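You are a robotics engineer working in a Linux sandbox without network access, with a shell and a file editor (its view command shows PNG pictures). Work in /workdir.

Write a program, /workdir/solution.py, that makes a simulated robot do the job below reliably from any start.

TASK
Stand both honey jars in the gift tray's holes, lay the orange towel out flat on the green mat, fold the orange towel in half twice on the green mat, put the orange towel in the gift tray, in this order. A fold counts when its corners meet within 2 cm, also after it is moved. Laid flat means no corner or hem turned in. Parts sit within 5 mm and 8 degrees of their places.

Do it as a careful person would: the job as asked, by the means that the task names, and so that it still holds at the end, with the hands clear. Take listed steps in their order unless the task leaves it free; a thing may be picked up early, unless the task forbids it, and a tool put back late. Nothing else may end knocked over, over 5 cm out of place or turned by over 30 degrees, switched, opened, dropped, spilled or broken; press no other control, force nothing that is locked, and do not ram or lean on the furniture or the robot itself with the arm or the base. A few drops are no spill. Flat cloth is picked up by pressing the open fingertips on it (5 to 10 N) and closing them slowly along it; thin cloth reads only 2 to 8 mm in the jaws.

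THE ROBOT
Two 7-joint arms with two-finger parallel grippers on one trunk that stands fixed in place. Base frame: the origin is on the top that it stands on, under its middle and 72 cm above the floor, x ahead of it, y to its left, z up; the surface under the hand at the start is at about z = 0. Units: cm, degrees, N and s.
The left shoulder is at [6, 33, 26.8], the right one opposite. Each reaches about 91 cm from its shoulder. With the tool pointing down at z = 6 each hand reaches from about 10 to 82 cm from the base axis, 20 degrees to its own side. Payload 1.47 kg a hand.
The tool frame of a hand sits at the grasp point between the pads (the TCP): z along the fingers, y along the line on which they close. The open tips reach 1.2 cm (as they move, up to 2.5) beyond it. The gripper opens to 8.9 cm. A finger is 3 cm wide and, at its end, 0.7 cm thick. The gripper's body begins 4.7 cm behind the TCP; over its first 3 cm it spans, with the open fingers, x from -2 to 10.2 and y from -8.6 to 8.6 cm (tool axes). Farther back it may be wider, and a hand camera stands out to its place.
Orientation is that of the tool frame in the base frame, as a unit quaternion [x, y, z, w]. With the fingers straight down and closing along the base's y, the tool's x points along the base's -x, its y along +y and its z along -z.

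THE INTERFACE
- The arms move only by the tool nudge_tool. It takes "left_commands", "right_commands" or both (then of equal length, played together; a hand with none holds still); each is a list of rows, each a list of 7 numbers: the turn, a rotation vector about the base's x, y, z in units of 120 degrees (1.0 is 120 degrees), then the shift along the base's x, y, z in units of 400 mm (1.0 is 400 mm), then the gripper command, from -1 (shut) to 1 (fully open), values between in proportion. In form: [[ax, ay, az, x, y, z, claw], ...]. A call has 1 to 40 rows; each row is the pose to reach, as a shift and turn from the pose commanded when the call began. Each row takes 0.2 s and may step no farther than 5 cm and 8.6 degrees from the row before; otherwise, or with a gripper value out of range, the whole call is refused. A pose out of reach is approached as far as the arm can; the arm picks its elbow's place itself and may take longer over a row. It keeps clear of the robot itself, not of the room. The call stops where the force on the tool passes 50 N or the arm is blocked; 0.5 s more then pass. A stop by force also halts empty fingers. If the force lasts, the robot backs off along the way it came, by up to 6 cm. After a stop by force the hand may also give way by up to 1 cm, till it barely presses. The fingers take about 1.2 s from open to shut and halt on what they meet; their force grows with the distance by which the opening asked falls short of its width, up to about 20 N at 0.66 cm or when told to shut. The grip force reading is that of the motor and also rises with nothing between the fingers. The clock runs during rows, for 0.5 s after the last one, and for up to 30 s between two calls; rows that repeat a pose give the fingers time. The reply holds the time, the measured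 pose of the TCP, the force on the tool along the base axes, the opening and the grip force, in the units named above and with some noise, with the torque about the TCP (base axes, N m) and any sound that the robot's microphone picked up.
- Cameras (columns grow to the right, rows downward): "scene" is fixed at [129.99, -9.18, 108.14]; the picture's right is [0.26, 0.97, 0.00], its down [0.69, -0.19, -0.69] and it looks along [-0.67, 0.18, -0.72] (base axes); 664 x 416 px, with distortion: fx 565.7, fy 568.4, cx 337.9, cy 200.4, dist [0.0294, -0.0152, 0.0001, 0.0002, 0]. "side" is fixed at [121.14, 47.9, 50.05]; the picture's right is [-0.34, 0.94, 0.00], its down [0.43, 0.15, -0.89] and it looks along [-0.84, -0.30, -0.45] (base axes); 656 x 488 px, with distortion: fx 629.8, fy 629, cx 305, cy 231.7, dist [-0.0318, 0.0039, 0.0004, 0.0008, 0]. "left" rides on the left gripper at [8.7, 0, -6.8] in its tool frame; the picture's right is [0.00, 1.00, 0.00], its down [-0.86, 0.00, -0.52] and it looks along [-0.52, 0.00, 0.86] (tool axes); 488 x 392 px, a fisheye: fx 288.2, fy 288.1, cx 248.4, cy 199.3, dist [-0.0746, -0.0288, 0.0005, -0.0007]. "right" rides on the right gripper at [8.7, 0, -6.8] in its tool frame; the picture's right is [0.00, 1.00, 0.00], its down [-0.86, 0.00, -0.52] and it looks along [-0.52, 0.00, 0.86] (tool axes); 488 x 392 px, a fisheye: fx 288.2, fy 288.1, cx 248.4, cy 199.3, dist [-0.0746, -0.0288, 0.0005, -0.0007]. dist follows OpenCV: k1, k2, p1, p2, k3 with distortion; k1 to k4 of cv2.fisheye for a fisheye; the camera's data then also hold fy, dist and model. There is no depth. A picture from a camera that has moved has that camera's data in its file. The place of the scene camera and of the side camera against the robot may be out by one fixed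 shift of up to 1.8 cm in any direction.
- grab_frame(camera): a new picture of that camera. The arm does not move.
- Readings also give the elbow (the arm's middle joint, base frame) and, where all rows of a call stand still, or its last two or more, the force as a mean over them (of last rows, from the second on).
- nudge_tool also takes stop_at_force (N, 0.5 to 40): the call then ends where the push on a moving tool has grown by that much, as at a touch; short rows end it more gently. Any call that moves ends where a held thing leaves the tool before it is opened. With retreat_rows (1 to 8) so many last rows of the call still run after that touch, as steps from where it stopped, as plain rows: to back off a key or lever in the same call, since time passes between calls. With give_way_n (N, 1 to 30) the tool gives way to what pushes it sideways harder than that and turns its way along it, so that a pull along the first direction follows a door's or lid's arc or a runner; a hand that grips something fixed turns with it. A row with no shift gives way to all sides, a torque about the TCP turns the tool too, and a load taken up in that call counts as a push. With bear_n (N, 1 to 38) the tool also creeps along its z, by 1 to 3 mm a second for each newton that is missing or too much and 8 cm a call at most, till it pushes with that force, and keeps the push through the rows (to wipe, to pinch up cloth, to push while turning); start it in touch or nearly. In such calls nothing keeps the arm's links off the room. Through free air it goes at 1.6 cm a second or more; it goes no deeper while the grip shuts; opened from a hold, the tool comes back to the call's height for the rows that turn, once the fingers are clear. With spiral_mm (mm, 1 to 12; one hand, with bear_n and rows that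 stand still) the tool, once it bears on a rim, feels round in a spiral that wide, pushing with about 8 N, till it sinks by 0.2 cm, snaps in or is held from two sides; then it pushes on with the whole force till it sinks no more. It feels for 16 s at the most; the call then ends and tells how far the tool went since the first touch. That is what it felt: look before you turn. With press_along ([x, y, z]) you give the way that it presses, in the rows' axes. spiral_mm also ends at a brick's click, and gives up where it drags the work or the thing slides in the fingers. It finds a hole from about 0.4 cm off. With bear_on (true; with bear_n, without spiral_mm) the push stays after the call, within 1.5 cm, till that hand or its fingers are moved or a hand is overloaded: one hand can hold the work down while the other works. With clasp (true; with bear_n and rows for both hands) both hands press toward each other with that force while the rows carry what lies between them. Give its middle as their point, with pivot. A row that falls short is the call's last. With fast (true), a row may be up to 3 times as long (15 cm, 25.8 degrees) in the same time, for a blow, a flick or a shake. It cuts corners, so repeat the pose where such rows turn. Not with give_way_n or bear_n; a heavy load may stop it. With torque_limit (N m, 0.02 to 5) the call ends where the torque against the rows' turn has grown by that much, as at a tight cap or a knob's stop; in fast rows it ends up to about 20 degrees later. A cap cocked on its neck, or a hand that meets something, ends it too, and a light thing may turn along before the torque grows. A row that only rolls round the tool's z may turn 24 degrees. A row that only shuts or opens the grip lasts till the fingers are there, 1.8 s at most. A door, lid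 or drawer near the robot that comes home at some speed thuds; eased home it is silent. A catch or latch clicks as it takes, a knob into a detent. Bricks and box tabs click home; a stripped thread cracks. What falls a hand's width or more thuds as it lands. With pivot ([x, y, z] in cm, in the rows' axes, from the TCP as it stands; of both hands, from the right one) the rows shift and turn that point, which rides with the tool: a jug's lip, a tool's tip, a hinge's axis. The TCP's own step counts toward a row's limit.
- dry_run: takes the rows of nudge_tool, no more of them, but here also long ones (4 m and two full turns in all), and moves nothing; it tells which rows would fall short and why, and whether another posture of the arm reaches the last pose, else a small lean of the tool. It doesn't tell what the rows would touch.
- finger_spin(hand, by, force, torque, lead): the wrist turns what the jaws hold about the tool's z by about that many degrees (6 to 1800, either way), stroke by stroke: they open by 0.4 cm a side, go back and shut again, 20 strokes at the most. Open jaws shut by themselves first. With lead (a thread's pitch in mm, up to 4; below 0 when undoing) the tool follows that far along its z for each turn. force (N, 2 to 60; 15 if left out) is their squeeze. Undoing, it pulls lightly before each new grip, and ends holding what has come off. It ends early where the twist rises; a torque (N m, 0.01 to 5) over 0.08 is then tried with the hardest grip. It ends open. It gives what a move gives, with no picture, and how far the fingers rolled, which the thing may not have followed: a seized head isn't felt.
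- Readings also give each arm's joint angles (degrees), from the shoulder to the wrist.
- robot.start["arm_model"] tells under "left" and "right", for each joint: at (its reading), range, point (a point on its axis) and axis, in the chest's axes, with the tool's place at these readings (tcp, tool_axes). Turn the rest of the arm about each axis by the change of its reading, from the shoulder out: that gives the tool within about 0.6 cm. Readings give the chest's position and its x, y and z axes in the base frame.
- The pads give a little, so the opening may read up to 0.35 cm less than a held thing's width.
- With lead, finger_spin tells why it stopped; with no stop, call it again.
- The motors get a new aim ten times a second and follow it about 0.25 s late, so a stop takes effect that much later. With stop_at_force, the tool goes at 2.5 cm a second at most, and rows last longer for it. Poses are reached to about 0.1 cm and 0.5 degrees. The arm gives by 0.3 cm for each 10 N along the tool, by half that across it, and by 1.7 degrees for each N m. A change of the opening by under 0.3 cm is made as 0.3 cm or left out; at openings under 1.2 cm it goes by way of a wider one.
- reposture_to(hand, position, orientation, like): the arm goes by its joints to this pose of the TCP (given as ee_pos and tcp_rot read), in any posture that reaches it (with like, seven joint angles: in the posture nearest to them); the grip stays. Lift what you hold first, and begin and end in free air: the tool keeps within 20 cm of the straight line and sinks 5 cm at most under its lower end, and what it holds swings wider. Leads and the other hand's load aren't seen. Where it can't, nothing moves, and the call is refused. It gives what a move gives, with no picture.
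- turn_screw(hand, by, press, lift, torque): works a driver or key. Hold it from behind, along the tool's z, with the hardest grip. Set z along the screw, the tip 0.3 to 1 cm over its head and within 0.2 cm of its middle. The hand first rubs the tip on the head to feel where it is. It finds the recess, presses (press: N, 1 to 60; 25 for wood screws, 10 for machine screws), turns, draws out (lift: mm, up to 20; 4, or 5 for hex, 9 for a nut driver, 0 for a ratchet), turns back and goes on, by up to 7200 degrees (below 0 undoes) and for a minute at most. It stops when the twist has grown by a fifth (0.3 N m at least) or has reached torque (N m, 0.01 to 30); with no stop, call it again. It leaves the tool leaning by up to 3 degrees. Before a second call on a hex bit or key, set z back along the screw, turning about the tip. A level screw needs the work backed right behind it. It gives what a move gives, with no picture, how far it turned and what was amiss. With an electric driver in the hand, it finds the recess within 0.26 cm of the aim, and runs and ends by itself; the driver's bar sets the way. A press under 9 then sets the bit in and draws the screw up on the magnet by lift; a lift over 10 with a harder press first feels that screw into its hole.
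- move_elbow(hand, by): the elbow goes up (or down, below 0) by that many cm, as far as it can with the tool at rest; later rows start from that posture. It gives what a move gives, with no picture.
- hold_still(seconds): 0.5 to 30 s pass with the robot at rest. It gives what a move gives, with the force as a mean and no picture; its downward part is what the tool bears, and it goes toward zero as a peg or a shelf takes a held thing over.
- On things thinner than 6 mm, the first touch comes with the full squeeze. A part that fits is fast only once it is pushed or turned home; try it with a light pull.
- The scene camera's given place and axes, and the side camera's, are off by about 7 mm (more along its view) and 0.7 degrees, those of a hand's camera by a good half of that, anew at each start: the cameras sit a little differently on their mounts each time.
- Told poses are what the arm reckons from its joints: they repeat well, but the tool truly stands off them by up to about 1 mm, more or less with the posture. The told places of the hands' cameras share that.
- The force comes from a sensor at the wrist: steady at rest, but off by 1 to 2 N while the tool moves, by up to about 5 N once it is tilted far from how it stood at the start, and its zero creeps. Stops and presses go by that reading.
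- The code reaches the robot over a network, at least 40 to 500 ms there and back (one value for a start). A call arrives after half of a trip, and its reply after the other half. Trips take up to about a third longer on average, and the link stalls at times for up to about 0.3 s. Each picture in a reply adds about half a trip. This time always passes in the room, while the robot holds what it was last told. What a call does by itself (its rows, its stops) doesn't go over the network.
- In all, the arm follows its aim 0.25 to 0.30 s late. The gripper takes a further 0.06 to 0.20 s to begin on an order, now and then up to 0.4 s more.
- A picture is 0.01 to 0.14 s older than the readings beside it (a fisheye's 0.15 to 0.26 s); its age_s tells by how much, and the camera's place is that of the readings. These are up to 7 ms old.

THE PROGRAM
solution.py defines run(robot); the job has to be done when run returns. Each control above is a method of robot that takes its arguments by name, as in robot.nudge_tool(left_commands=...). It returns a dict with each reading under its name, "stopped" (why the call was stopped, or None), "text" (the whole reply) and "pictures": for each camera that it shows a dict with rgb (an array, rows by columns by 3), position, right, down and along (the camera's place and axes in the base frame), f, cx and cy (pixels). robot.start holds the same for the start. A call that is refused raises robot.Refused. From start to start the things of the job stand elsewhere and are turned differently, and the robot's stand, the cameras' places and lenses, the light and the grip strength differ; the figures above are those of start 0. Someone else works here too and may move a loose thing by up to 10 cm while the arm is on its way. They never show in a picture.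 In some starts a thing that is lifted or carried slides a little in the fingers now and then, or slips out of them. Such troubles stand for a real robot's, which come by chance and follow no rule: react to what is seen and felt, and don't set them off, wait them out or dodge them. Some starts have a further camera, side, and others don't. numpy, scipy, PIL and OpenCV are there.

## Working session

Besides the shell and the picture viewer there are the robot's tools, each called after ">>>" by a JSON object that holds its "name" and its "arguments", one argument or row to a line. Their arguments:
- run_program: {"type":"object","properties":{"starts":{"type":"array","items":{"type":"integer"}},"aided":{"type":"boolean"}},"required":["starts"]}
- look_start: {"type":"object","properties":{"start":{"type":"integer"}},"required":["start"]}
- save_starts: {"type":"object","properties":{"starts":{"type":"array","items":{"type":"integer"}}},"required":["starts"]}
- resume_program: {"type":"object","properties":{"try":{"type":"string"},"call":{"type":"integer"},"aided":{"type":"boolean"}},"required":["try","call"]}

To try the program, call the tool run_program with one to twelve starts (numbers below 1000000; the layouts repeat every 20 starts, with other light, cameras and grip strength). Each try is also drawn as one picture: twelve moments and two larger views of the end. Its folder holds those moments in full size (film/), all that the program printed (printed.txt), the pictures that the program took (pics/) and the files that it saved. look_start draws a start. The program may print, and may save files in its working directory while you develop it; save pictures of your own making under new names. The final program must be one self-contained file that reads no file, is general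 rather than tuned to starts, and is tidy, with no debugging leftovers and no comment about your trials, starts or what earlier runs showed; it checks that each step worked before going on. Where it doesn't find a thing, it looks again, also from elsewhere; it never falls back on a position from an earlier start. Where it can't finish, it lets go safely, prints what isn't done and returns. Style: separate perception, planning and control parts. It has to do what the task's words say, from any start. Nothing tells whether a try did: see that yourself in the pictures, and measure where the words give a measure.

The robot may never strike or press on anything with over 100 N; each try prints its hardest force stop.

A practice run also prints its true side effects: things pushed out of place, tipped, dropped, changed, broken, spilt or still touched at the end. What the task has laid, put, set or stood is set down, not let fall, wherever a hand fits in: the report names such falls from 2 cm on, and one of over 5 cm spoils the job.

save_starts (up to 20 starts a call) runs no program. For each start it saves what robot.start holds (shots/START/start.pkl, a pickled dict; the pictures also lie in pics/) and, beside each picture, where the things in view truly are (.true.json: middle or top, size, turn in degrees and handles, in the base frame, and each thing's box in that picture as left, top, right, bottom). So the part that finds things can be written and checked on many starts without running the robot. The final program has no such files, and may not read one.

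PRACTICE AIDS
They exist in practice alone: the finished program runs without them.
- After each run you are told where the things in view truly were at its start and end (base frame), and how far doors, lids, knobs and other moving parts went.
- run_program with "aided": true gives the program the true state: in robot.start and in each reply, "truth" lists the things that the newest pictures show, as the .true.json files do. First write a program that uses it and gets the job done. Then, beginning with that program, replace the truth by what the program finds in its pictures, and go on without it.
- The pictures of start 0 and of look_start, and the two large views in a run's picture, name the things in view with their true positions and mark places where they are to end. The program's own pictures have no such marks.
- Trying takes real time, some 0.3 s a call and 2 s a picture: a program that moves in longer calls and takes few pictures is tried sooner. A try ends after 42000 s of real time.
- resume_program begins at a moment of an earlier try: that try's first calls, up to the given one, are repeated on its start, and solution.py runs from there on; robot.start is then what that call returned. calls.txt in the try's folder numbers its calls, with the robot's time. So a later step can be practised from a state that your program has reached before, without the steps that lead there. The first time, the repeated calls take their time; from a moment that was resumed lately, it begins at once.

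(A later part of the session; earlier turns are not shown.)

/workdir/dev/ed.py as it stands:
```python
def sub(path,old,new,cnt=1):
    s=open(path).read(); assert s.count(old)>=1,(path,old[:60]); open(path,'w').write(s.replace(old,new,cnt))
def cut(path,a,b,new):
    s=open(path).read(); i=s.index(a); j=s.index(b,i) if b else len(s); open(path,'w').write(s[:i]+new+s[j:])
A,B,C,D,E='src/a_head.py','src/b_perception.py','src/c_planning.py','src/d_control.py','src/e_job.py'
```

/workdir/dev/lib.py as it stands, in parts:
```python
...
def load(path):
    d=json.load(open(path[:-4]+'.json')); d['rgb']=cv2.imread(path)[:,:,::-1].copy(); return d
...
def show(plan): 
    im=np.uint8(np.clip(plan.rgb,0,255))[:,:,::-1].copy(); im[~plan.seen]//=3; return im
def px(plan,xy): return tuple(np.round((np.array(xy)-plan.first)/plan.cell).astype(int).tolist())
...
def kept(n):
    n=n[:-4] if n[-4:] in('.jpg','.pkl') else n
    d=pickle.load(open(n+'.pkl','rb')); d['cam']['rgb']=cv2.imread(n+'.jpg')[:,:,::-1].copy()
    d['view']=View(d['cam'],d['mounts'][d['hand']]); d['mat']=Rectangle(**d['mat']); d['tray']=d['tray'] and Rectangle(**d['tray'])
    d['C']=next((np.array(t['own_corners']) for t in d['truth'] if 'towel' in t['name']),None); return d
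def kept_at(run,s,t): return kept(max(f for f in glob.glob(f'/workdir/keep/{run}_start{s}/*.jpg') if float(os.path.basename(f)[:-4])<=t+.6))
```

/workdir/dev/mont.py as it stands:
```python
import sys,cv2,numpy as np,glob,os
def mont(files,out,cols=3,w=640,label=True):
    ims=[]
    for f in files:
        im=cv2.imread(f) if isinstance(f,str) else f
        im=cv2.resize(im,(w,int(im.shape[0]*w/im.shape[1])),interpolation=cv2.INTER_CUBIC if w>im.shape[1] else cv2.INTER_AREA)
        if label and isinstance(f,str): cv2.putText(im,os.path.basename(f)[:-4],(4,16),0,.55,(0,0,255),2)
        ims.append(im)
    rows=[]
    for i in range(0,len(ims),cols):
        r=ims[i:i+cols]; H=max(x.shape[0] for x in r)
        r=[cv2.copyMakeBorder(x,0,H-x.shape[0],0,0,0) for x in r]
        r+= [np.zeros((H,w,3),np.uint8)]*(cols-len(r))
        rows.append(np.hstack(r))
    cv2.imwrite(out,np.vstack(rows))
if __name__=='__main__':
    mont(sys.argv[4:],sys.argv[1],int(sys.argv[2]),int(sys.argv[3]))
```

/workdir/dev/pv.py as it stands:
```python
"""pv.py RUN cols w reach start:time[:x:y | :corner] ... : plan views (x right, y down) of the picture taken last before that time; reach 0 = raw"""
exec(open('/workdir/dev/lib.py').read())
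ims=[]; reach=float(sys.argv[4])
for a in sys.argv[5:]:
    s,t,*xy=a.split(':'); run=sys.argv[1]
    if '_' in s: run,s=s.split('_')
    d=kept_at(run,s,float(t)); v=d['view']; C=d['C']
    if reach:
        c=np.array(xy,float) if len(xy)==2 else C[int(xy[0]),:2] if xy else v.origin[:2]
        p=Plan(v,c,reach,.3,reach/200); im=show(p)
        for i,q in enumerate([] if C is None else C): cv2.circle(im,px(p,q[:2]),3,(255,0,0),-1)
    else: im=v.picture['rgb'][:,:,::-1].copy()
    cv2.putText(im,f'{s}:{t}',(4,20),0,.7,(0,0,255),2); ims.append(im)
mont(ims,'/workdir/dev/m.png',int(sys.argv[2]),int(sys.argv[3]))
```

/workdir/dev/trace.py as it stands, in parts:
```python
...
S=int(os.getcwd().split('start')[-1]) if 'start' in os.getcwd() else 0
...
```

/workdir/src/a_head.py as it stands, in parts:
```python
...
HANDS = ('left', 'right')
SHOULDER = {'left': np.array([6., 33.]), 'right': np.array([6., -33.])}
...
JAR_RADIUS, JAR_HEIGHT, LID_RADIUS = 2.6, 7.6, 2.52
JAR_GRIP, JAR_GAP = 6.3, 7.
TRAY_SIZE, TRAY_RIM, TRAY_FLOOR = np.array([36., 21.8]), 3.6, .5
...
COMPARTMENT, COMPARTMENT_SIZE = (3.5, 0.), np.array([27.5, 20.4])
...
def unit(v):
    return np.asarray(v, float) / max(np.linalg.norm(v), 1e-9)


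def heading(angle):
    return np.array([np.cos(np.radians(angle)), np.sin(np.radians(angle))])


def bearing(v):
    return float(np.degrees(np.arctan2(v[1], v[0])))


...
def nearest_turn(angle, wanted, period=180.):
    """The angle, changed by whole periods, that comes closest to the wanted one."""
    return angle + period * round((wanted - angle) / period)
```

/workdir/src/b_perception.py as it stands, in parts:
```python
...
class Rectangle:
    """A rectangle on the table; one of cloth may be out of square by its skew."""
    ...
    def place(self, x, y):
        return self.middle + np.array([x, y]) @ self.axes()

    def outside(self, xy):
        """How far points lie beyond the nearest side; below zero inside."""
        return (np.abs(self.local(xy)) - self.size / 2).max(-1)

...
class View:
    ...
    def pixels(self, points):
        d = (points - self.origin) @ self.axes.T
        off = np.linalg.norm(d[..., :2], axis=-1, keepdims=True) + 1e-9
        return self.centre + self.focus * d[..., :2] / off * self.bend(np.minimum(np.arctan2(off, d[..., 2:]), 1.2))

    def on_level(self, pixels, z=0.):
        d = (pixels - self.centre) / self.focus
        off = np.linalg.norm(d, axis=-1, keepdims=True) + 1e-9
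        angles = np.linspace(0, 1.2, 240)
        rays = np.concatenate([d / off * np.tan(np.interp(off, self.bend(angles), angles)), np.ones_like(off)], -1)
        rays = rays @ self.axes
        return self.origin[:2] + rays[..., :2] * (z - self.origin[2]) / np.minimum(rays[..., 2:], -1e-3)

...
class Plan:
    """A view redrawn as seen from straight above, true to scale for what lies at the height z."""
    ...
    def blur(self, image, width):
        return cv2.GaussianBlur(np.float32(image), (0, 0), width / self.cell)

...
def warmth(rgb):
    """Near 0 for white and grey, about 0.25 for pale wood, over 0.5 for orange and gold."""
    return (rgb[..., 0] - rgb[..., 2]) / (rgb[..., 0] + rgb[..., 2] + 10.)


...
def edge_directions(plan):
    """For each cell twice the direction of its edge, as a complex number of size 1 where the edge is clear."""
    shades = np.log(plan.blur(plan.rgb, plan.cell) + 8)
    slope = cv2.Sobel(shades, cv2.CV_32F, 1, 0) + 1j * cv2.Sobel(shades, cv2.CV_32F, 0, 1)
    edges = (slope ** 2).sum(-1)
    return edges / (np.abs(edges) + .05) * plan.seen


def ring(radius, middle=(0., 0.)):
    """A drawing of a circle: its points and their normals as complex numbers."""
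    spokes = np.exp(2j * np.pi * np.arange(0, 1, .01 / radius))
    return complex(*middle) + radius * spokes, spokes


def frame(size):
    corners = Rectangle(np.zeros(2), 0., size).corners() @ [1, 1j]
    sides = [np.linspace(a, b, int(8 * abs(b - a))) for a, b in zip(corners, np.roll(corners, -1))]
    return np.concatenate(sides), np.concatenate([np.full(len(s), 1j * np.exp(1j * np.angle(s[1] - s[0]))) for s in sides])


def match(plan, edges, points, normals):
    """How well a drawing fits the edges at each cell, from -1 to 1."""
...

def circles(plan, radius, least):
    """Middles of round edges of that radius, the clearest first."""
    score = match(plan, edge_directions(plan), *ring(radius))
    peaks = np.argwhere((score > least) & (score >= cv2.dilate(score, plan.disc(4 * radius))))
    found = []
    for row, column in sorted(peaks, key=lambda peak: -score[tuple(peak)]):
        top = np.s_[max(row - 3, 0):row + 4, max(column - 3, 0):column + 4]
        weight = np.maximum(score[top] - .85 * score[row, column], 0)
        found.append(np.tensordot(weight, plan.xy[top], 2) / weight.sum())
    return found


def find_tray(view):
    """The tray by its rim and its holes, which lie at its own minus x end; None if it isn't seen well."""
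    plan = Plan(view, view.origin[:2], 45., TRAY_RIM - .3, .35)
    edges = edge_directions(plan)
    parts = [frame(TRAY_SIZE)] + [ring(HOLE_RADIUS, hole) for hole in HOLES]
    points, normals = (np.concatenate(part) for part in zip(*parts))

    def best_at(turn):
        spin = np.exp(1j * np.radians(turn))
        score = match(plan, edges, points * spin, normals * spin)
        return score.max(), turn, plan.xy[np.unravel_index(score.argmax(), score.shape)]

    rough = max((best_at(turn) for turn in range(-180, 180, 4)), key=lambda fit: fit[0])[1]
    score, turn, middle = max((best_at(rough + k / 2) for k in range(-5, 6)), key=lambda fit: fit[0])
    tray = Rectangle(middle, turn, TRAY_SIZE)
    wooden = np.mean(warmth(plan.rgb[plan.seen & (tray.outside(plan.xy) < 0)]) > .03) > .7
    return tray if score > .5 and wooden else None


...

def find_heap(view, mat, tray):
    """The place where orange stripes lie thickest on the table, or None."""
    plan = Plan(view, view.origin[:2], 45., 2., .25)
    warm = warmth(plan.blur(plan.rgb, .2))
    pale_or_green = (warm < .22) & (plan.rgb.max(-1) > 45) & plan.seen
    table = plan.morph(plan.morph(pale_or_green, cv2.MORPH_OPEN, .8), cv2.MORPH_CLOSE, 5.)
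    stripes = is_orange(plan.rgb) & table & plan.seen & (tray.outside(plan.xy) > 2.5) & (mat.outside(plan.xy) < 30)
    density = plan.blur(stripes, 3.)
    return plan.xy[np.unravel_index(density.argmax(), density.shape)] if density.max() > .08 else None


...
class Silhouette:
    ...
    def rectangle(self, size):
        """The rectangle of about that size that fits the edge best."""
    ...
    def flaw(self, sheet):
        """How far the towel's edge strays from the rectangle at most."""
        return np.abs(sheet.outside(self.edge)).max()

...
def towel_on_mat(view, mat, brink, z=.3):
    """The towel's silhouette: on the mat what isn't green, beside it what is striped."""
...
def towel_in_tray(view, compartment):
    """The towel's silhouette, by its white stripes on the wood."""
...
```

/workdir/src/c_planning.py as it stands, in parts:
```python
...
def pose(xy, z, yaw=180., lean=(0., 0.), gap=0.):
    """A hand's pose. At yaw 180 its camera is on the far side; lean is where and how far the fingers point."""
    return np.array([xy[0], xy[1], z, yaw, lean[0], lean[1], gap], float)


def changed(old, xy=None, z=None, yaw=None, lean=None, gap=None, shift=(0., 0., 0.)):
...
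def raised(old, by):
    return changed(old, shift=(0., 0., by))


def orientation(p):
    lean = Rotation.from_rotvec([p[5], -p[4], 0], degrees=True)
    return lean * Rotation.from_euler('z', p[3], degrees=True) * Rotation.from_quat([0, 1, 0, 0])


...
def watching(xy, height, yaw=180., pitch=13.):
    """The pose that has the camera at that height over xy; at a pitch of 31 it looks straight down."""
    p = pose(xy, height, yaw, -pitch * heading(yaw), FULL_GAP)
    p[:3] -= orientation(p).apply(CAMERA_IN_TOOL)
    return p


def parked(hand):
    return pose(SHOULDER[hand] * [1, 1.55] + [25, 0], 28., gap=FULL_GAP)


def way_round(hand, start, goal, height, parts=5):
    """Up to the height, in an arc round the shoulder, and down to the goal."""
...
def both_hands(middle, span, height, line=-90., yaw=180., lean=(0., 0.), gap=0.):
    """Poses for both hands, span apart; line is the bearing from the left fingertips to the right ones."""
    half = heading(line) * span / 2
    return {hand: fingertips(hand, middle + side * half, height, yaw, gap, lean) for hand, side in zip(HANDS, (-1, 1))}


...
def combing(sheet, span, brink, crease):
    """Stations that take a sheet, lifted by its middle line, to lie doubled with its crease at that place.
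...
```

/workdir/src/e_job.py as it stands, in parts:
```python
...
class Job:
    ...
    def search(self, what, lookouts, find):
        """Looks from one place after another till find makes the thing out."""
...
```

```bash
cd /workdir && python3 dev/pv.py 069 3 480 0 068_42:89 43:121 43:126 59:77 59:116 59:99; ls keep/069_start43 keep/069_start59 | grep jpg | tr '\n' ' '
```

```text
0040.8.jpg 0044.8.jpg 0048.1.jpg 0051.8.jpg 0069.4.jpg 0071.7.jpg 0074.4.jpg 0078.2.jpg 0090.8.jpg 0093.7.jpg 0096.4.jpg 0099.2.jpg 0113.8.jpg 0116.8.jpg 0119.6.jpg 0122.0.jpg 0124.7.jpg 0135.7.jpg 0138.6.jpg 0141.4.jpg 0143.8.jpg 0146.5.jpg 0157.6.jpg 0160.6.jpg 0163.3.jpg 0166.1.jpg 0176.9.jpg 0179.8.jpg 0182.6.jpg 0184.9.jpg 0187.7.jpg 0198.6.jpg 0039.9.jpg 0044.9.jpg 0049.2.jpg 0051.8.jpg 0068.2.jpg 0073.2.jpg 0077.4.jpg 0080.8.jpg 0099.1.jpg 0101.4.jpg 0104.7.jpg 0107.0.jpg 0109.3.jpg 0111.7.jpg 0116.4.jpg 0123.4.jpg 0127.3.jpg 0131.0.jpg 0133.4.jpg 0135.7.jpg 0138.0.jpg 0142.8.jpg 0149.8.jpg 0153.7.jpg 0157.4.jpg 0159.7.jpg 0162.1.jpg 0164.4.jpg 0169.1.jpg 0176.2.jpg 0180.1.jpg 0183.8.jpg 0186.2.jpg 0188.5.jpg 0190.8.jpg 0195.5.jpg 0202.5.jpg 0206.4.jpg 0210.1.jpg 0212.5.jpg 0214.8.jpg 0217.2.jpg 0221.9.jpg 0228.9.jpg 0232.8.jpg 0236.5.jpg 0238.9.jpg 0241.2.jpg 0243.5.jpg 0248.3.jpg 0255.3.jpg 
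```

View /workdir/dev/m.png

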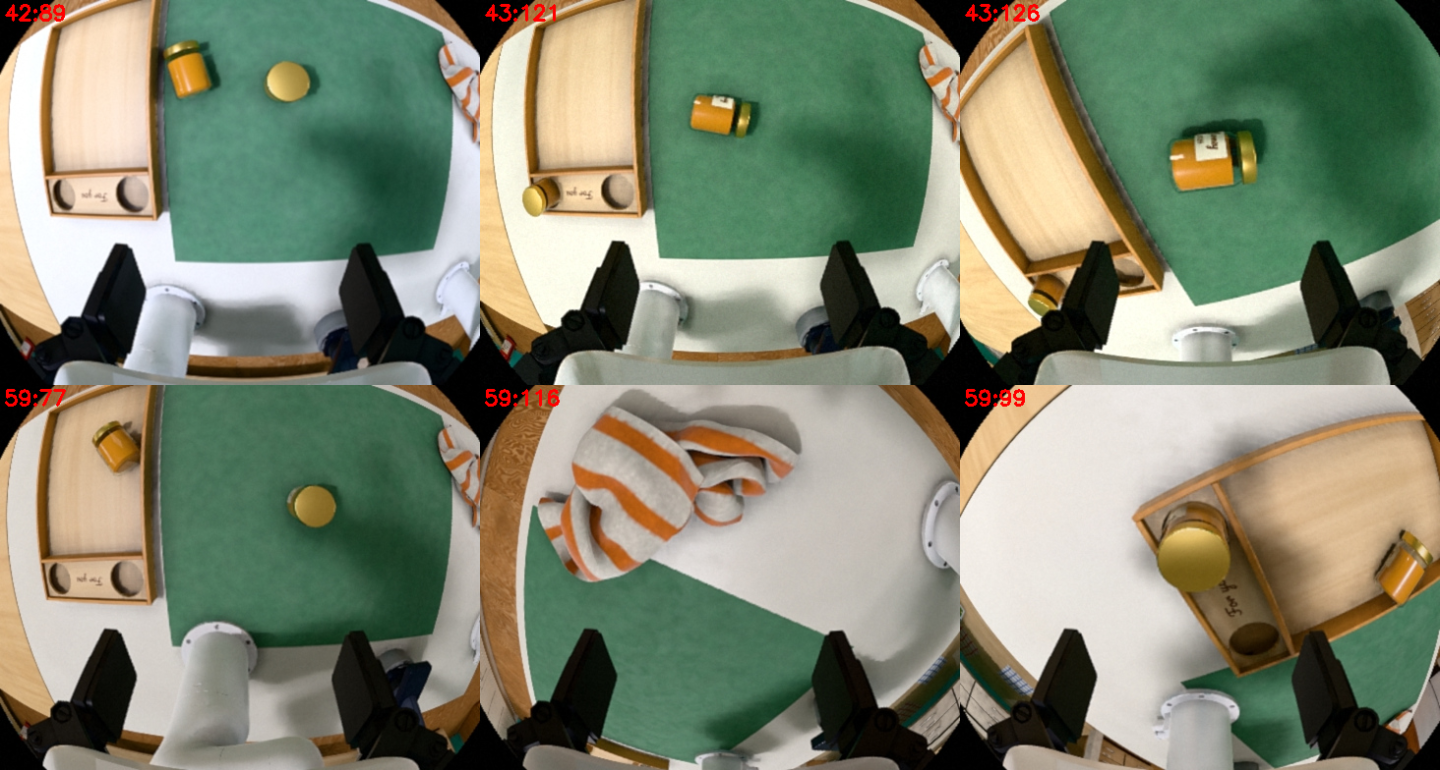

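```bash
cd /workdir && cat > dev/t7.py <<'E'
exec(open('/workdir/dev/lib.py').read())
ims=[];a=[];b=[]
for r,s,t in (('068',42,89),('069',43,121),('069',43,126),('069',43,167),('069',59,68.2),('069',59,105)):
    d=kept_at(r,s,t); J=[t for t in d['truth'] if 'jar' in t['name'] and t['tilt']>45][0]
    p=Plan(d['view'],np.array(J['centre'][:2]),7.,J['centre'][2],.06); ims.append(show(p))
    w=warmth(p.rgb); a.append(cv2.applyColorMap(np.uint8(np.clip(w,0,1)*255),cv2.COLORMAP_JET))
    g=p.rgb[...,1]/(p.rgb[...,0]+1); b.append(cv2.applyColorMap(np.uint8(np.clip((g-.4)/.7,0,1)*255),cv2.COLORMAP_JET)); print(J['yaw'])
mont(ims+a+b,'dev/m.png',6,230)
E
python3 dev/t7.py
```

```text
107.0
169.0
169.0
169.0
126.0
126.0
```

View /workdir/dev/m.png

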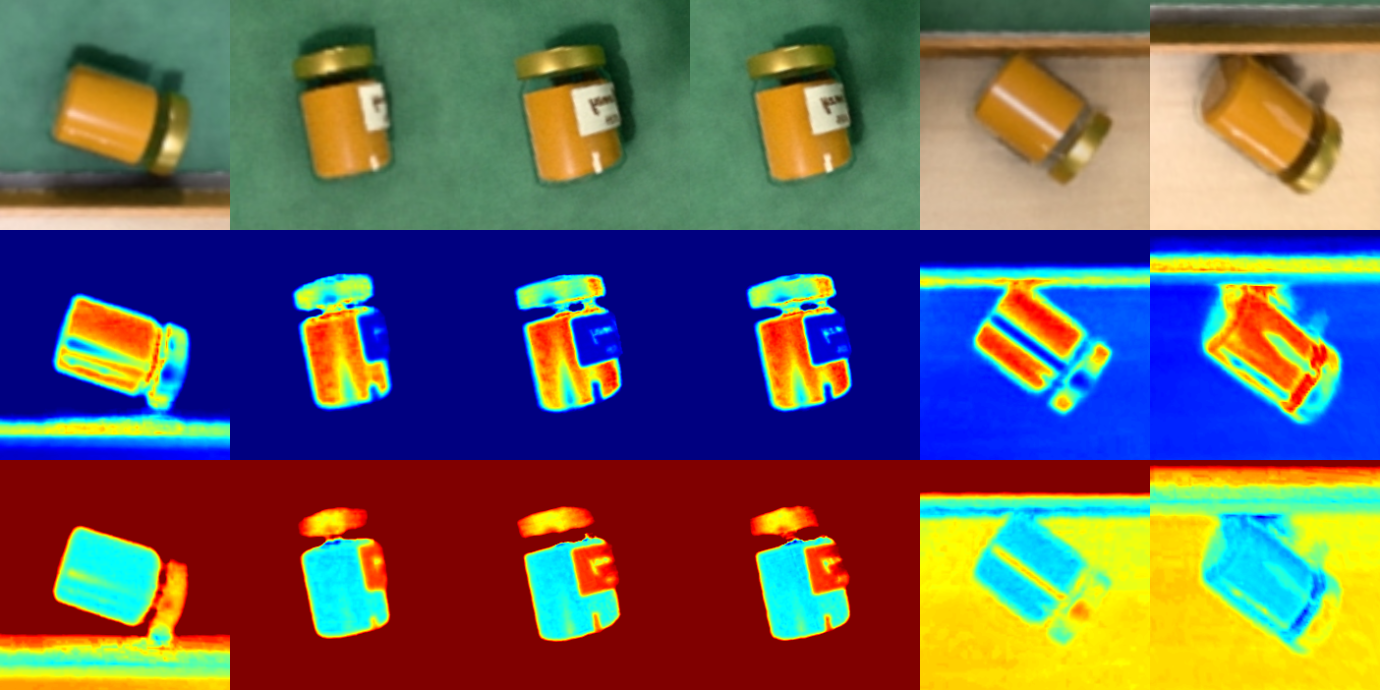

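```bash
cd /workdir && python3 - <<'E'
exec(open('dev/ed.py').read())
sub(B,'''def frame(size):
    corners = Rectangle(np.zeros(2), 0., size).corners() @ [1, 1j]
''','''def frame(size, middle=(0., 0.)):
    corners = Rectangle(np.array(middle), 0., np.array(size)).corners() @ [1, 1j]
''')
sub(B,'''def find_heap(''','''def find_lying_jar(view, near, reach, z=JAR_RADIUS):
    """A jar on its side, as a rectangle whose own x runs toward the lid; or None."""
    plan = Plan(view, near, reach, z, .1 if reach < 16 else .25)
    edges, warm = edge_directions(plan), plan.seen & (warmth(plan.rgb) > .36)
    gold = warm * np.interp(plan.rgb[..., 1] / (plan.rgb[..., 0] + 1.), [.68, .82], [0., 1.])
    steps = plan.cell * np.arange(-int(6 / plan.cell), int(6 / plan.cell) + 1)
    grid = np.stack(np.meshgrid(steps, steps), -1)
    points, normals = (np.concatenate(part) for part in zip(frame(*HONEY_SIDE), frame(*LID_SIDE)))

    def share(colour, area):
        return cv2.filter2D(np.float32(colour), -1, np.float32(area / area.sum()), borderType=cv2.BORDER_CONSTANT)

    def fit(turn):
        honey, lid = (Rectangle(middle[0] * heading(turn), turn, np.array(size)).outside(grid)
                      for size, middle in (HONEY_SIDE, LID_SIDE))
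        spin, around = np.exp(1j * np.radians(turn)), np.abs(np.minimum(honey, lid) - .7) < .5
        colours = np.sqrt(np.abs(share(warm - gold, honey < 0) * share(gold, lid < 0))) - share(warm, around)
        return colours + match(plan, edges, points * spin, normals * spin)

    score, middle, turn = best_fit(plan, fit, 8)
    LAST[0] = score
    return Rectangle(middle, turn, np.array([JAR_HEIGHT, 2 * JAR_RADIUS])) if score > .0 else None


def find_heap(''')
cut(B,'''    def best_at(turn):
        spin''','''    tray = Rectangle(middle, turn, TRAY_SIZE)''','''    def fit(turn):
        spin = np.exp(1j * np.radians(turn))
        return match(plan, edges, points * spin, normals * spin)

    score, middle, turn = best_fit(plan, fit, 4)
''')
sub(B,'''def circles(''','''def best_fit(plan, fit, step):
    """The highest score that fit(turn) gives to any cell, with its place and turn."""
    def best_of(turns):
        scores = ((fit(turn), turn) for turn in turns)
        score, turn = max(scores, key=lambda pair: pair[0].max())
        return score.max(), plan.xy[np.unravel_index(score.argmax(), score.shape)], turn

    return best_of(best_of(range(-180, 180, step))[2] + step * np.linspace(-.6, .6, 11))


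def circles(''')
sub(A,'JAR_GRIP, JAR_GAP','HONEY_SIDE, LID_SIDE = ((5.4, 4.8), (-.9, 0.)), ((1.3, 5.), (3.25, 0.))\nJAR_GRIP, JAR_GAP')
E
cat > dev/t8.py <<'E'
LAST=[0]
exec(open('/workdir/dev/lib.py').read())
import random; random.seed(1)
neg=[]
for r in sorted(glob.glob('keep/06[89]*')):
    fs=[f for f in sorted(glob.glob(r+'/*.jpg')) if float(os.path.basename(f)[:-4])<135]
    for f in fs:
        d=kept(f); v=d['view']; J=[t for t in d['truth'] if 'jar' in t['name'] and t['tilt']>45]
        if not J and random.random()>.35: continue
        t0=time.time(); R=find_lying_jar(v,v.origin[:2],32.); dt=time.time()-t0
        if J and np.linalg.norm(R.middle-J[0]['centre'][:2])<3: print(f[5:],'%.2f'%LAST[0],R.middle-J[0]['centre'][:2],'%.0f'%(nearest_turn(R.turn-J[0]['yaw']-90,0)),round(R.turn),'off',(R.middle-v.origin[:2]).round(),round(v.origin[2]))
        else: neg.append((round(float(LAST[0]),2),f[5:],R.middle.round().tolist(),J and round(np.linalg.norm(v.origin[:2]-J[0]['centre'][:2]))))
print(dt,len(neg),*sorted(neg)[::-1][:8],sep='\n')
E
python3 dev/t8.py
```

```text
068_start42/0080.9.jpg 1.20 [-0.03  0.04] -2 15 off [  3. -16.] 44
068_start42/0085.4.jpg 0.72 [-0.96 -0.19] 85 102 off [  9. -28.] 25
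068_start42/0089.2.jpg 1.25 [0.2  0.36] -2 15 off [6. 8.] 40
068_start42/0093.4.jpg 1.14 [ 0.35 -1.55] -2 15 off [-5. 15.] 26
068_start42/0113.2.jpg 0.67 [-0.99 -0.13] 85 102 off [  9. -28.] 25
068_start42/0119.0.jpg 1.28 [0.38 0.27] -2 15 off [6. 8.] 40
068_start42/0122.0.jpg 1.00 [ 0.65 -1.84] -2 15 off [-4. 14.] 40
068_start42/0125.5.jpg 1.05 [-0.26  0.12] 2 19 off [-9.  6.] 26
068_start42/0129.3.jpg 1.17 [0.2  0.06] 2 19 off [  4. -16.] 44
069_start43/0113.8.jpg 0.91 [-0.19 -1.1 ] -1 -102 off [ -4. -23.] 45
069_start43/0116.8.jpg 0.88 [-0.29 -2.07] -1 -102 off [  2. -19.] 26
069_start43/0119.6.jpg 1.36 [ 0.12 -0.17] 0 -101 off [-1.  1.] 41
069_start43/0122.0.jpg 1.17 [0.02 0.14] 0 -101 off [-11.  10.] 41
069_start43/0124.7.jpg 1.33 [-0.25 -0.03] 0 -101 off [-10.   3.] 27
069_start59/0068.2.jpg 1.07 [ 0.34 -0.04] 0 36 off [ 6. -5.] 44
069_start59/0073.2.jpg 0.99 [-0.77  1.19] 5 41 off [ 14. -20.] 25
069_start59/0077.4.jpg 0.97 [0.83 1.24] 0 36 off [ 8. 19.] 40
069_start59/0099.1.jpg 1.02 [-0.69  1.18] 5 41 off [ 14. -20.] 25
069_start59/0104.7.jpg 0.97 [0.84 1.21] 0 36 off [ 9. 19.] 40
069_start59/0107.0.jpg 0.89 [0.26 1.3 ] -1 35 off [-2. 28.] 40
069_start59/0109.3.jpg 0.87 [1.27 1.75] -3 33 off [11. 29.] 40
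069_start59/0123.4.jpg 1.07 [ 0.31 -0.07] 0 36 off [ 6. -5.] 44
069_start59/0131.0.jpg 0.95 [0.87 1.24] 0 36 off [ 8. 19.] 40
069_start59/0133.4.jpg 0.92 [0.34 1.29] -3 33 off [-2. 28.] 40
1.357527732849121
39
(1.06, '069_start50/0073.2.jpg', [36.0, 20.0], [])
(0.98, '069_start54/0075.7.jpg', [33.0, 25.0], [])
(0.9, '069_start40/0043.7.jpg', [42.0, 20.0], [])
(0.86, '069_start50/0042.5.jpg', [36.0, 19.0], [])
(0.82, '068_start48/0102.0.jpg', [24.0, 56.0], [])
(0.82, '068_start42/0044.3.jpg', [45.0, 14.0], [])
(0.8, '069_start59/0101.4.jpg', [19.0, 62.0], 14)
(0.79, '069_start59/0127.3.jpg', [19.0, 62.0], 14)
```

```bash
cd /workdir && cat > dev/t9.py <<'E'
LAST=[0]
exec(open('/workdir/dev/lib.py').read())
pos=[];neg=[]
for r in sorted(glob.glob('keep/06[89]*')):
    for f in [f for f in sorted(glob.glob(r+'/*.jpg')) if float(os.path.basename(f)[:-4])<150]:
        d=kept(f); v=d['view']; J=[v.on_level(v.pixels(np.array([[*t['centre'][:2],t['foot_top_z'][1]]])),JAR_HEIGHT)[0] for t in d['truth'] if 'jar' in t['name'] and t['tilt']<45]
        plan=Plan(v,v.origin[:2],32.,JAR_HEIGHT,.15); sc=match(plan,edge_directions(plan),*ring(LID_RADIUS))
        for m in circles(plan,LID_RADIUS,.5):
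            c=plan.blur(plan.rgb,.15)[np.linalg.norm(plan.xy-m,axis=-1)<.8*LID_RADIUS]; R,G,B=c.T+1
            i=px(plan,m); s=sc[i[1]-2:i[1]+3,i[0]-2:i[0]+3].max(initial=0)
            if not (G.mean()>1.03*B.mean() and 1.6*G.mean()>R.mean()>.8*G.mean()): continue
            row=[s,R.mean()/G.mean(),G.mean()/B.mean(),np.std(R/G),np.std(warmth(c))]
            (pos if any(np.linalg.norm(m-j)<1.5 for j in J) else neg).append(row)
pos=np.array(pos);print(len(pos));print(np.percentile(pos,[0,2,50,98,100],axis=0));print(np.array(neg))
E
python3 dev/t9.py
```

```text
169
[[0.51 0.97 1.12 0.   0.01]
 [0.54 1.02 1.21 0.01 0.01]
 [0.89 1.2  2.31 0.03 0.05]
 [0.97 1.32 4.51 0.06 0.12]
 [0.97 1.33 6.12 0.07 0.15]]
[[0.8  1.11 1.08 0.02 0.01]
 [0.73 1.15 1.15 0.01 0.01]
 [0.68 1.19 1.25 0.14 0.18]
 ...
 [0.55 1.14 1.12 0.23 0.16]
 [0.79 1.2  1.25 0.02 0.02]
 [0.57 1.45 2.63 0.12 0.22]]
```

```bash
cd /workdir && cat >> dev/t9.py <<'E'
np.save('dev/neg.npy',neg); np.save('dev/pos.npy',pos)
E
sed -i 's/print(np.array(neg))//; s/row=\[s,/row=[np.linalg.norm(m-v.origin[:2])\/(v.origin[2]-7.6),d["tray"].outside(v.on_level(v.pixels(np.array([[*m,7.6]])),2.5)[0]) if d["tray"] else 99,s,/' dev/t9.py; python3 dev/t9.py >/dev/null; python3 - <<'E'
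import numpy as np
np.set_printoptions(precision=2,suppress=True)
n=np.load('/workdir/dev/neg.npy');p=np.load('/workdir/dev/pos.npy')
ok=lambda a:(a[:,2]>.6)&(a[:,3]<1.4)&(a[:,3]>.85)&(a[:,4]>1.08)
print(ok(n).sum(),(ok(n)&(n[:,5]<.085)).sum())
m=n[ok(n)&(n[:,5]<.085)]; print(m[(m[:,1]>0)&(m[:,1]<99)]); print(np.percentile(m[m[:,1]<0][:,4],[0,50,90,100])); print(p[p[:,4]<1.6])
E
```

```text
138 50
[]
[1.13 1.25 1.52 1.6 ]
[[ 1.63 13.69  0.53  1.1   1.42  0.03  0.08]
 [ 0.22  4.29  0.97  1.03  1.12  0.02  0.04]
 [ 0.47 16.6   0.95  1.05  1.37  0.06  0.12]
 [ 0.44 -1.74  0.74  1.03  1.27  0.04  0.08]
 [ 0.44 -1.76  0.73  1.02  1.25  0.03  0.08]
 [ 0.21  9.94  0.95  1.11  1.35  0.04  0.08]
 [ 0.09 10.02  0.95  1.14  1.46  0.04  0.08]
 [ 0.48 19.75  0.92  1.11  1.37  0.04  0.09]
 [ 0.16  6.45  0.96  1.06  1.22  0.04  0.06]
 [ 0.47  5.48  0.95  1.12  1.23  0.04  0.07]
 [ 0.12  9.93  0.96  1.14  1.56  0.04  0.09]
 [ 0.56 -1.61  0.86  1.11  1.49  0.04  0.1 ]
 [ 0.56 -1.64  0.85  1.12  1.5   0.04  0.09]
 [ 0.12  9.07  0.95  1.15  1.42  0.04  0.09]
 [ 0.24  3.98  0.95  1.09  1.18  0.02  0.03]
 [ 0.67 -1.49  0.81  1.17  1.57  0.04  0.1 ]
 [ 0.66 -1.48  0.81  1.18  1.57  0.04  0.1 ]
 [ 0.18  5.67  0.97  1.07  1.26  0.04  0.06]
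 [ 0.48  4.62  0.93  1.11  1.27  0.04  0.07]
 [ 0.18  5.75  0.96  1.02  1.26  0.02  0.05]
 [ 0.47  5.09  0.95  1.01  1.32  0.03  0.1 ]
 [ 0.43 -1.97  0.76  1.05  1.43  0.04  0.08]
 [ 0.43 -1.98  0.74  1.02  1.41  0.03  0.08]
 [ 0.43 -2.17  0.75  1.    1.36  0.01  0.08]
 [ 0.25  3.71  0.96  1.01  1.16  0.01  0.03]
 [ 0.47 16.83  0.94  1.12  1.59  0.06  0.11]
 [ 0.23  5.08  0.91  1.11  1.39  0.06  0.11]
 [ 0.31  3.81  0.94  1.11  1.24  0.03  0.05]
 [ 0.31  4.04  0.94  1.11  1.24  0.03  0.05]
 [ 0.16  7.3   0.96  1.15  1.38  0.05  0.09]
 [ 0.2   6.05  0.97  1.09  1.21  0.02  0.05]
 [ 0.47 20.48  0.95  1.15  1.55  0.04  0.1 ]
 [ 0.64 -1.07  0.87  1.15  1.55  0.04  0.09]
 [ 0.45 -1.48  0.77  1.13  1.4   0.04  0.08]
 [ 0.64 -1.02  0.88  1.15  1.55  0.04  0.09]
 [ 0.45 -1.54  0.75  1.13  1.4   0.04  0.08]]
```

```bash
cd /workdir && cat > dev/kin.py <<'E'
LAST=[0]
exec(open('/workdir/dev/lib.py').read())
M=pickle.load(open('/workdir/shots/0/start.pkl','rb'))['arm_model']
def fk(h,q):
    m=M[h]; R=np.eye(3); t=np.array([0,0,26.8]); ax=[];pt=[]
    for a,p,d in zip(np.array(m['axis']),np.array(m['point']),np.radians(np.array(q)-m['at'])):
        ax.append(R@a); pt.append(R@p+t); r=Rotation.from_rotvec(unit(a)*d).as_matrix(); t=t+R@(p-r@p); R=R@r
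    P=R@m['tcp']+t; ax=np.array(ax); pt=np.array(pt)
    return P,R@np.array(m['tool_axes']).T,np.r_[np.cross(ax,P-pt).T/100,ax.T],pt
def ik(h,q,p,n=6,rest=None,k=0.):
    q=np.array(q,float); lo,hi=np.array(M[h]['range']).T
    for _ in range(n):
        P,R,J,_=fk(h,q); e=np.r_[(p[:3]-P)/100,(orientation(p)*Rotation.from_matrix(R).inv()).as_rotvec()]
        Ji=J.T@np.linalg.inv(J@J.T+1e-4*np.eye(6)); d=np.degrees(Ji@e)
        if rest is not None: d+=k*(np.eye(7)-Ji@J)@(rest-q)
        q=np.clip(q+d*min(1,15/np.abs(d).max()),lo,hi)
    return q
def normal_q(h,p):
    az=bearing(p[:2]-SHOULDER[h]); return ik(h,[-az if h=='left' else az,-15,0,110,0,75,p[3]-az-180],p,30)
def play(h,q,way,**k):
    out=[]
    for a,b in zip(way,way[1:]):
        for p in np.linspace(a,b,12)[1:]: q=ik(h,q,p,3,**k)
        out.append(q.round().astype(int))
    return q,out
if __name__=='__main__':
    sheet=Rectangle(np.array([40.7,8.]),0.,np.array([31.5,43.])); st=combing(sheet,28.7,60.,np.array([34.5,2.]))
    for h in HANDS:
        p0=both_hands(sheet.middle,28.7,0,0,180)[h]; q=normal_q(h,p0); way=[p0]+[s[h] for s in st]
        e=raised(changed(way[-1],shift=(-3,0,0),lean=way[-1][4:6]-[7,0]),6)
        way+=[e]+way_round(h,e,watching((45,2),37.5) if h=='left' else parked(h),16.)
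        print(h,q.round()); o=play(h,q,way)[1]
        for i in (3,6,7,10,11,12,13,16,-1): print(i,o[i])
E
python3 dev/kin.py
```

```text
left [ 51.  -1.  -0. 159.  -0.  22.  51.]
3 [ 55 -31 -18 140 -10  70  -2]
6 [ 64 -10 -39 121  -7  67 -62]
7 [ 53   0 -37 129 -56  13 -24]
10 [  54   19  -44  122 -102   -2   29]
11 [  62  -24  -35  161 -101   31   24]
12 [  70   -7  -36  165 -114   25   52]
13 [ 67 -36 -32 174 -73  36   8]
16 [ 75 -30 -25 147 -34  59  16]
-1 [ 73 -14 -22 123 -17  63  58]
right [41. 47. -1. 83.  1. 50. 39.]
3 [ 39  15 -10  94   3  71  73]
6 [ 41  -5 -13 118  -1  67 118]
7 [ 34   3 -14 125 -57  16 161]
10 [ 42  17 -25 122 -91   7 175]
11 [ 50 -15 -16 156 -94  27 175]
12 [  62   -3  -21  161 -102   25  175]
13 [ 50 -24  -6 169 -60  25 175]
16 [ 51 -57 -43 159 -37  57  90]
-1 [ 49 -72 -48 134 -47 104  15]
```

```bash
cd /workdir && grep "stop: fell" runs/069_start56/log.txt | cut -c1-300; python3 dev/pv.py 069 3 460 27 54:288 54:592 56:484
```

```text
 271.8       stop: fell short l[20.6,30.6,6.9] w0.29 r[19.7,-18.6,7.4] w0.22 goal [ 20.7  30.6   3.6 180.  -22.2   3.7   0. ] [ 19.7 -18.6   3.3 180.    0.    0.    0. ] [ 74 -76 -75 166 -55  95  59] [-119   48  157  180  -24   47   61]
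 327.4       stop: fell short l[20.7,30.8,6.9] w0.25 r[19.6,-18.9,8.2] w0.32 goal [ 20.7  30.8   3.6 180.  -22.4   3.4   0. ] [ 19.7 -18.8   3.3 180.    0.    0.    0. ] [ 73 -76 -75 166 -55  95  59] [-118   51  155  180  -24   51   62]
```

View /workdir/dev/m.png

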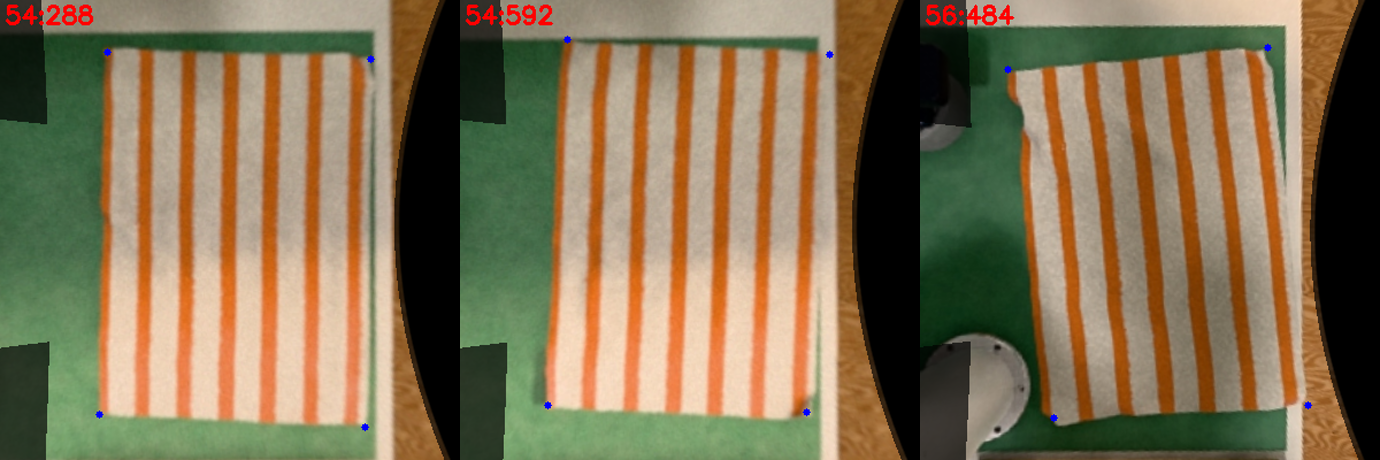

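```bash
cd /workdir && cat > dev/sil.py <<'E'
"""sil.py cols w RUN_start:time[:kind] : silhouettes with fitted rectangle; kind 0 flat,1 F1,2 F2"""
LAST=[0]
exec(open('/workdir/dev/lib.py').read())
ims=[]
for a in sys.argv[3:]:
    s,t,*k=a.split(':'); d=kept_at(*s.split('_'),float(t)); k=int(k[0]) if k else 0
    size=np.array([(31.5,43),(21.5,31.5),(15.75,21.5),(21.5,15.75),(21.5,15.75)][k]); z=.6 if k else .3
    if k==4: T=d['tray']; S=towel_in_tray(d['view'],Rectangle(T.place(*COMPARTMENT),T.turn,COMPARTMENT_SIZE)); z=1.1
    else: S=towel_on_mat(d['view'],d['mat'],d['brink'],z)
    R=S.rectangle(size); reach=size.max()/2+4
    p=Plan(d['view'],R.middle,reach,z,reach/300); im=show(p)
    for q,e in zip(S.edge,R.outside(S.edge)): cv2.circle(im,px(p,q),1 if abs(e)<.8 else 2,(0,255,255) if abs(e)<.8 else (0,0,255),-1)
    cv2.polylines(im,[np.array([px(p,c) for c in R.corners()])],True,(255,0,255),1)
    for q in ([] if d['C'] is None else d['C']): cv2.circle(im,px(p,q[:2]),4,(255,0,0),-1)
    cv2.putText(im,'%s %s f%.1f'%(a,R.size.round(1),S.flaw(R)),(4,20),0,.7,(0,0,255),2); ims.append(im)
mont(ims,'/workdir/dev/m.png',int(sys.argv[1]),int(sys.argv[2]))
E
python3 dev/sil.py 3 460 069_54:288 069_54:592 069_54:542; python3 - <<'E'
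import sys; sys.path.insert(0,'/workdir/dev')
from kin import *
for z in (2.5,6,10):
  for r,l in ((22,0),(21,0),(20,0),(19,0),(19,5),(17,10),(17,14),(14,22),(14,26),(11,36)):
    p=pose((6+r,33),z-2.5,180,(-l,0)); p[:3]-=orientation(p).apply([0,0,2.5]); q=normal_q('left',p); print((r,l,round(q[3])),end=' ')
  print()
E
```

```text
(22, 0, 179) (21, 0, 181) (20, 0, 181) (19, 0, 181) (19, 5, 180) (17, 10, 179) (17, 14, 175) (14, 22, 174) (14, 26, 170) (11, 36, 167) 
(22, 0, 178) (21, 0, 180) (20, 0, 181) (19, 0, 181) (19, 5, 179) (17, 10, 178) (17, 14, 174) (14, 22, 172) (14, 26, 169) (11, 36, 166) 
(22, 0, 175) (21, 0, 177) (20, 0, 178) (19, 0, 180) (19, 5, 176) (17, 10, 175) (17, 14, 171) (14, 22, 170) (14, 26, 167) (11, 36, 164) 
```

View /workdir/dev/m.png

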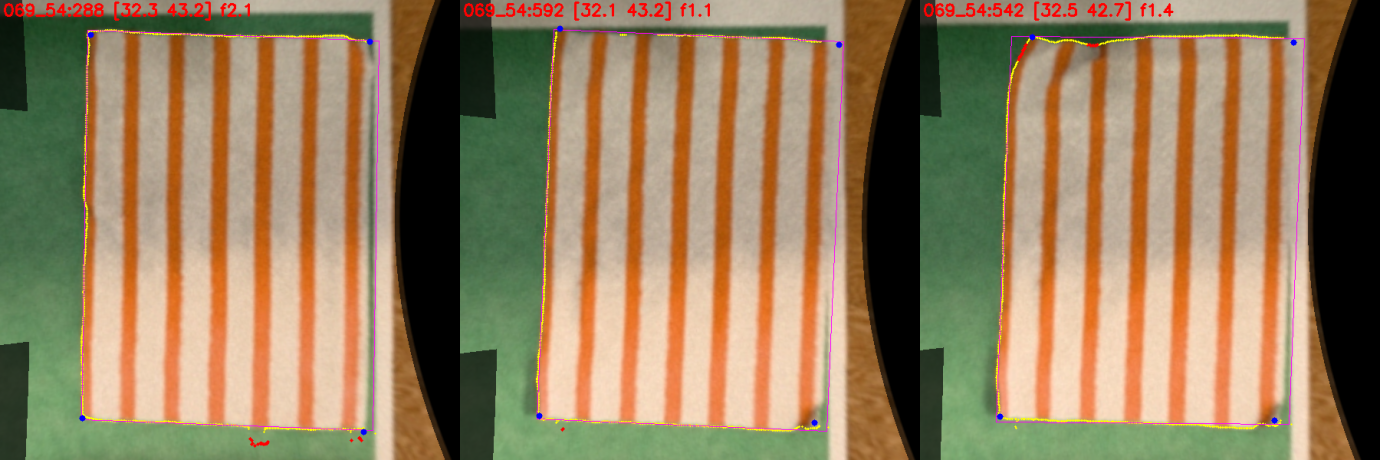

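```bash
cd /workdir && cat > dev/edge.py <<'E'
import json,glob,sys,numpy as np,re
np.set_printoptions(precision=1,suppress=True,linewidth=200)
for f in sorted(sum((glob.glob(f'/workdir/runs/{r}_start*/data.jsonl') for r in sys.argv[1:]),[])):
    s=int(f.split('start')[1].split('/')[0]); m=s%20; B=25+(35 if m in(1,8,10,13,18,11,14) else 30 if m in(9,19) else 20 if m in(7,16,17) else 40)
    R=[json.loads(l) for l in open(f)]; L=open(f.replace('data.jsonl','log.txt')).read().split('\n')
    for r in R:
        if r['tag']=='carry' and r['C'] and r['tips']['left'][2]<2 and r['tips']['left'][0]>B-3:
            o=lambda C:(lambda C:'x%s z%s'%(C[:,0]-B,C[:,2]))(np.array(C)[I]); C=np.array(r['C']); I=np.argsort(-(100*(C[:,0]>B-12)+C[:,1]))
            print(f[14:17],s,int(r['t']),'tip%.1f'%(r['tips']['left'][0]-B),'span%.0f'%(r['tips']['left'][1]-r['tips']['right'][1]),o(C),end=' ')
            for l in [l for l in L if l and re.match(r' *[\d.]+ +(let_go|rectangle|!!)',l) and float(l.split()[0])>r['t'] and 'C[' in l][:2]: print('|',o(json.loads(re.search(r'C(\[\[.*?\]\])',l).group(1))),end=' ')
            print()
E
python3 dev/edge.py 068 069
```

```text
068 47 275 tip4.8 span36 x[  3.6   5.  -19.6 -22.5] z[0.  0.  0.1 0.4] | x[  0.6   4.9 -18.4 -22.5] z[-8.8 -0.1  0.1  0.4] | x[  0.1   1.5 -18.4 -22.6] z[-8.9 -7.4  0.1  0.5] 
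068 47 500 tip4.8 span34 x[  6.5   6.6 -20.6 -19.2] z[ 0.3 -0.8  0.6  0.5] | x[  4.3   6.5 -17.5 -19.2] z[-12.3  -0.8   0.5   0.5] | x[  1.5   2.2 -17.5 -19.2] z[-12.9 -10.2   0.5   0.5] 
068 48 240 tip4.8 span36 x[ 10.1   5.  -14.6 -21.5] z[2.6 0.1 0.1 0.1] | x[25.5  5.   7.6  4.5] z[-25.6   0.  -36.5 -15.2] | x[ 8.2  5.   3.6 -2. ] z[-37.2   0.1 -47.7 -24.9] 
068 48 375 tip4.8 span36 x[  5.2   3.  -22.5 -21.7] z[0.8 0.  0.8 0.1] | x[  3.    3.  -20.7 -21.8] z[-8.8  0.   0.7  0.1] | x[  0.8   4.6 -20.5 -21.6] z[-9.2 -5.3  1.2  0.1] 
068 49 242 tip5.0 span38 x[  5.4   5.4 -22.3 -22.8] z[0.8 0.3 0.1 0.1] | x[  3.    5.4 -19.9 -22.8] z[-10.3   0.3   0.1   0.1] | x[  2.1  -1.2 -19.8 -22.7] z[-10.5  -7.1   0.1   0.1] 
068 51 260 tip4.6 span36 x[  4.7   3.9 -21.9 -22.9] z[ 0.1 -0.5  1.3  0.3] | x[ -1.6   3.8 -21.  -22.9] z[-8.8 -0.4  1.3  0.3] | x[  0.3   0.  -20.9 -22.8] z[-9.  -7.4  1.2  0.3] 
068 51 545 tip4.6 span35 x[  4.9   6.4 -22.8 -21. ] z[0.1 0.3 0.1 0.5] | x[  1.5   6.2 -20.3 -20.7] z[-10.2   0.3   0.1   0.5] | x[ -0.2   0.6 -20.2 -20.7] z[-10.2  -9.4   0.1   0.4] 
069 40 259 tip2.8 span36 x[  3.2   2.9 -23.1 -25.6] z[-0.2  0.2  0.1  0.3] | x[  0.7   2.9 -22.6 -25.6] z[-7.9  0.1  0.1  0.3] | x[  1.5   0.5 -22.4 -25.5] z[-7.8 -4.3  0.1  0.3] 
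069 50 231 tip3.0 span37 x[  2.9   7.    3.  -24.7] z[ 0.6 -3.4  0.2  0.1] | x[13.5 -1.7  3.   3.2] z[-37.1 -46.    0.2 -20.5] | x[15.3 -3.8  3.   2.5] z[-36.9 -48.3   0.2 -21.3] 
069 50 467 tip3.0 span37 x[  2.9   2.  -15.3 -23.1] z[ 3.8 -0.3  0.7  2. ] | x[ -0.5   2.  -14.7 -23.1] z[-12.4   0.    1.    2. ] | x[  0.7   0.6 -14.7 -23.1] z[-12.5  -5.9   0.3   2. ] 
069 54 240 tip2.9 span39 x[  3.1   3.  -22.  -25.4] z[ 2.2 -0.1  0.1  1. ] | x[  4.4   3.  -21.2 -25.4] z[-7.8  0.   0.1  1. ] | x[  3.8  -0.1 -21.2 -25.4] z[-8.1 -4.4  0.1  1. ] 
069 54 513 tip2.9 span36 x[  3.6   3.1 -24.  -19.7] z[0.2 0.6 1.  0.4] | x[  3.2   3.  -23.2 -19.7] z[-6.6  0.6  0.9  0.4] | x[  2.3   1.3 -23.2 -19.7] z[-7.  -6.   0.1  0.4] 
069 56 424 tip2.7 span37 x[  2.9   2.8 -12.7 -24.3] z[0.8 0.  0.1 0.1] | x[ -2.3   2.8 -11.8 -24.1] z[-16.3   0.    0.1   0.4] | x[ -0.1   0.1 -11.8 -23.9] z[-16.6  -5.3   0.1   0.2] 
```

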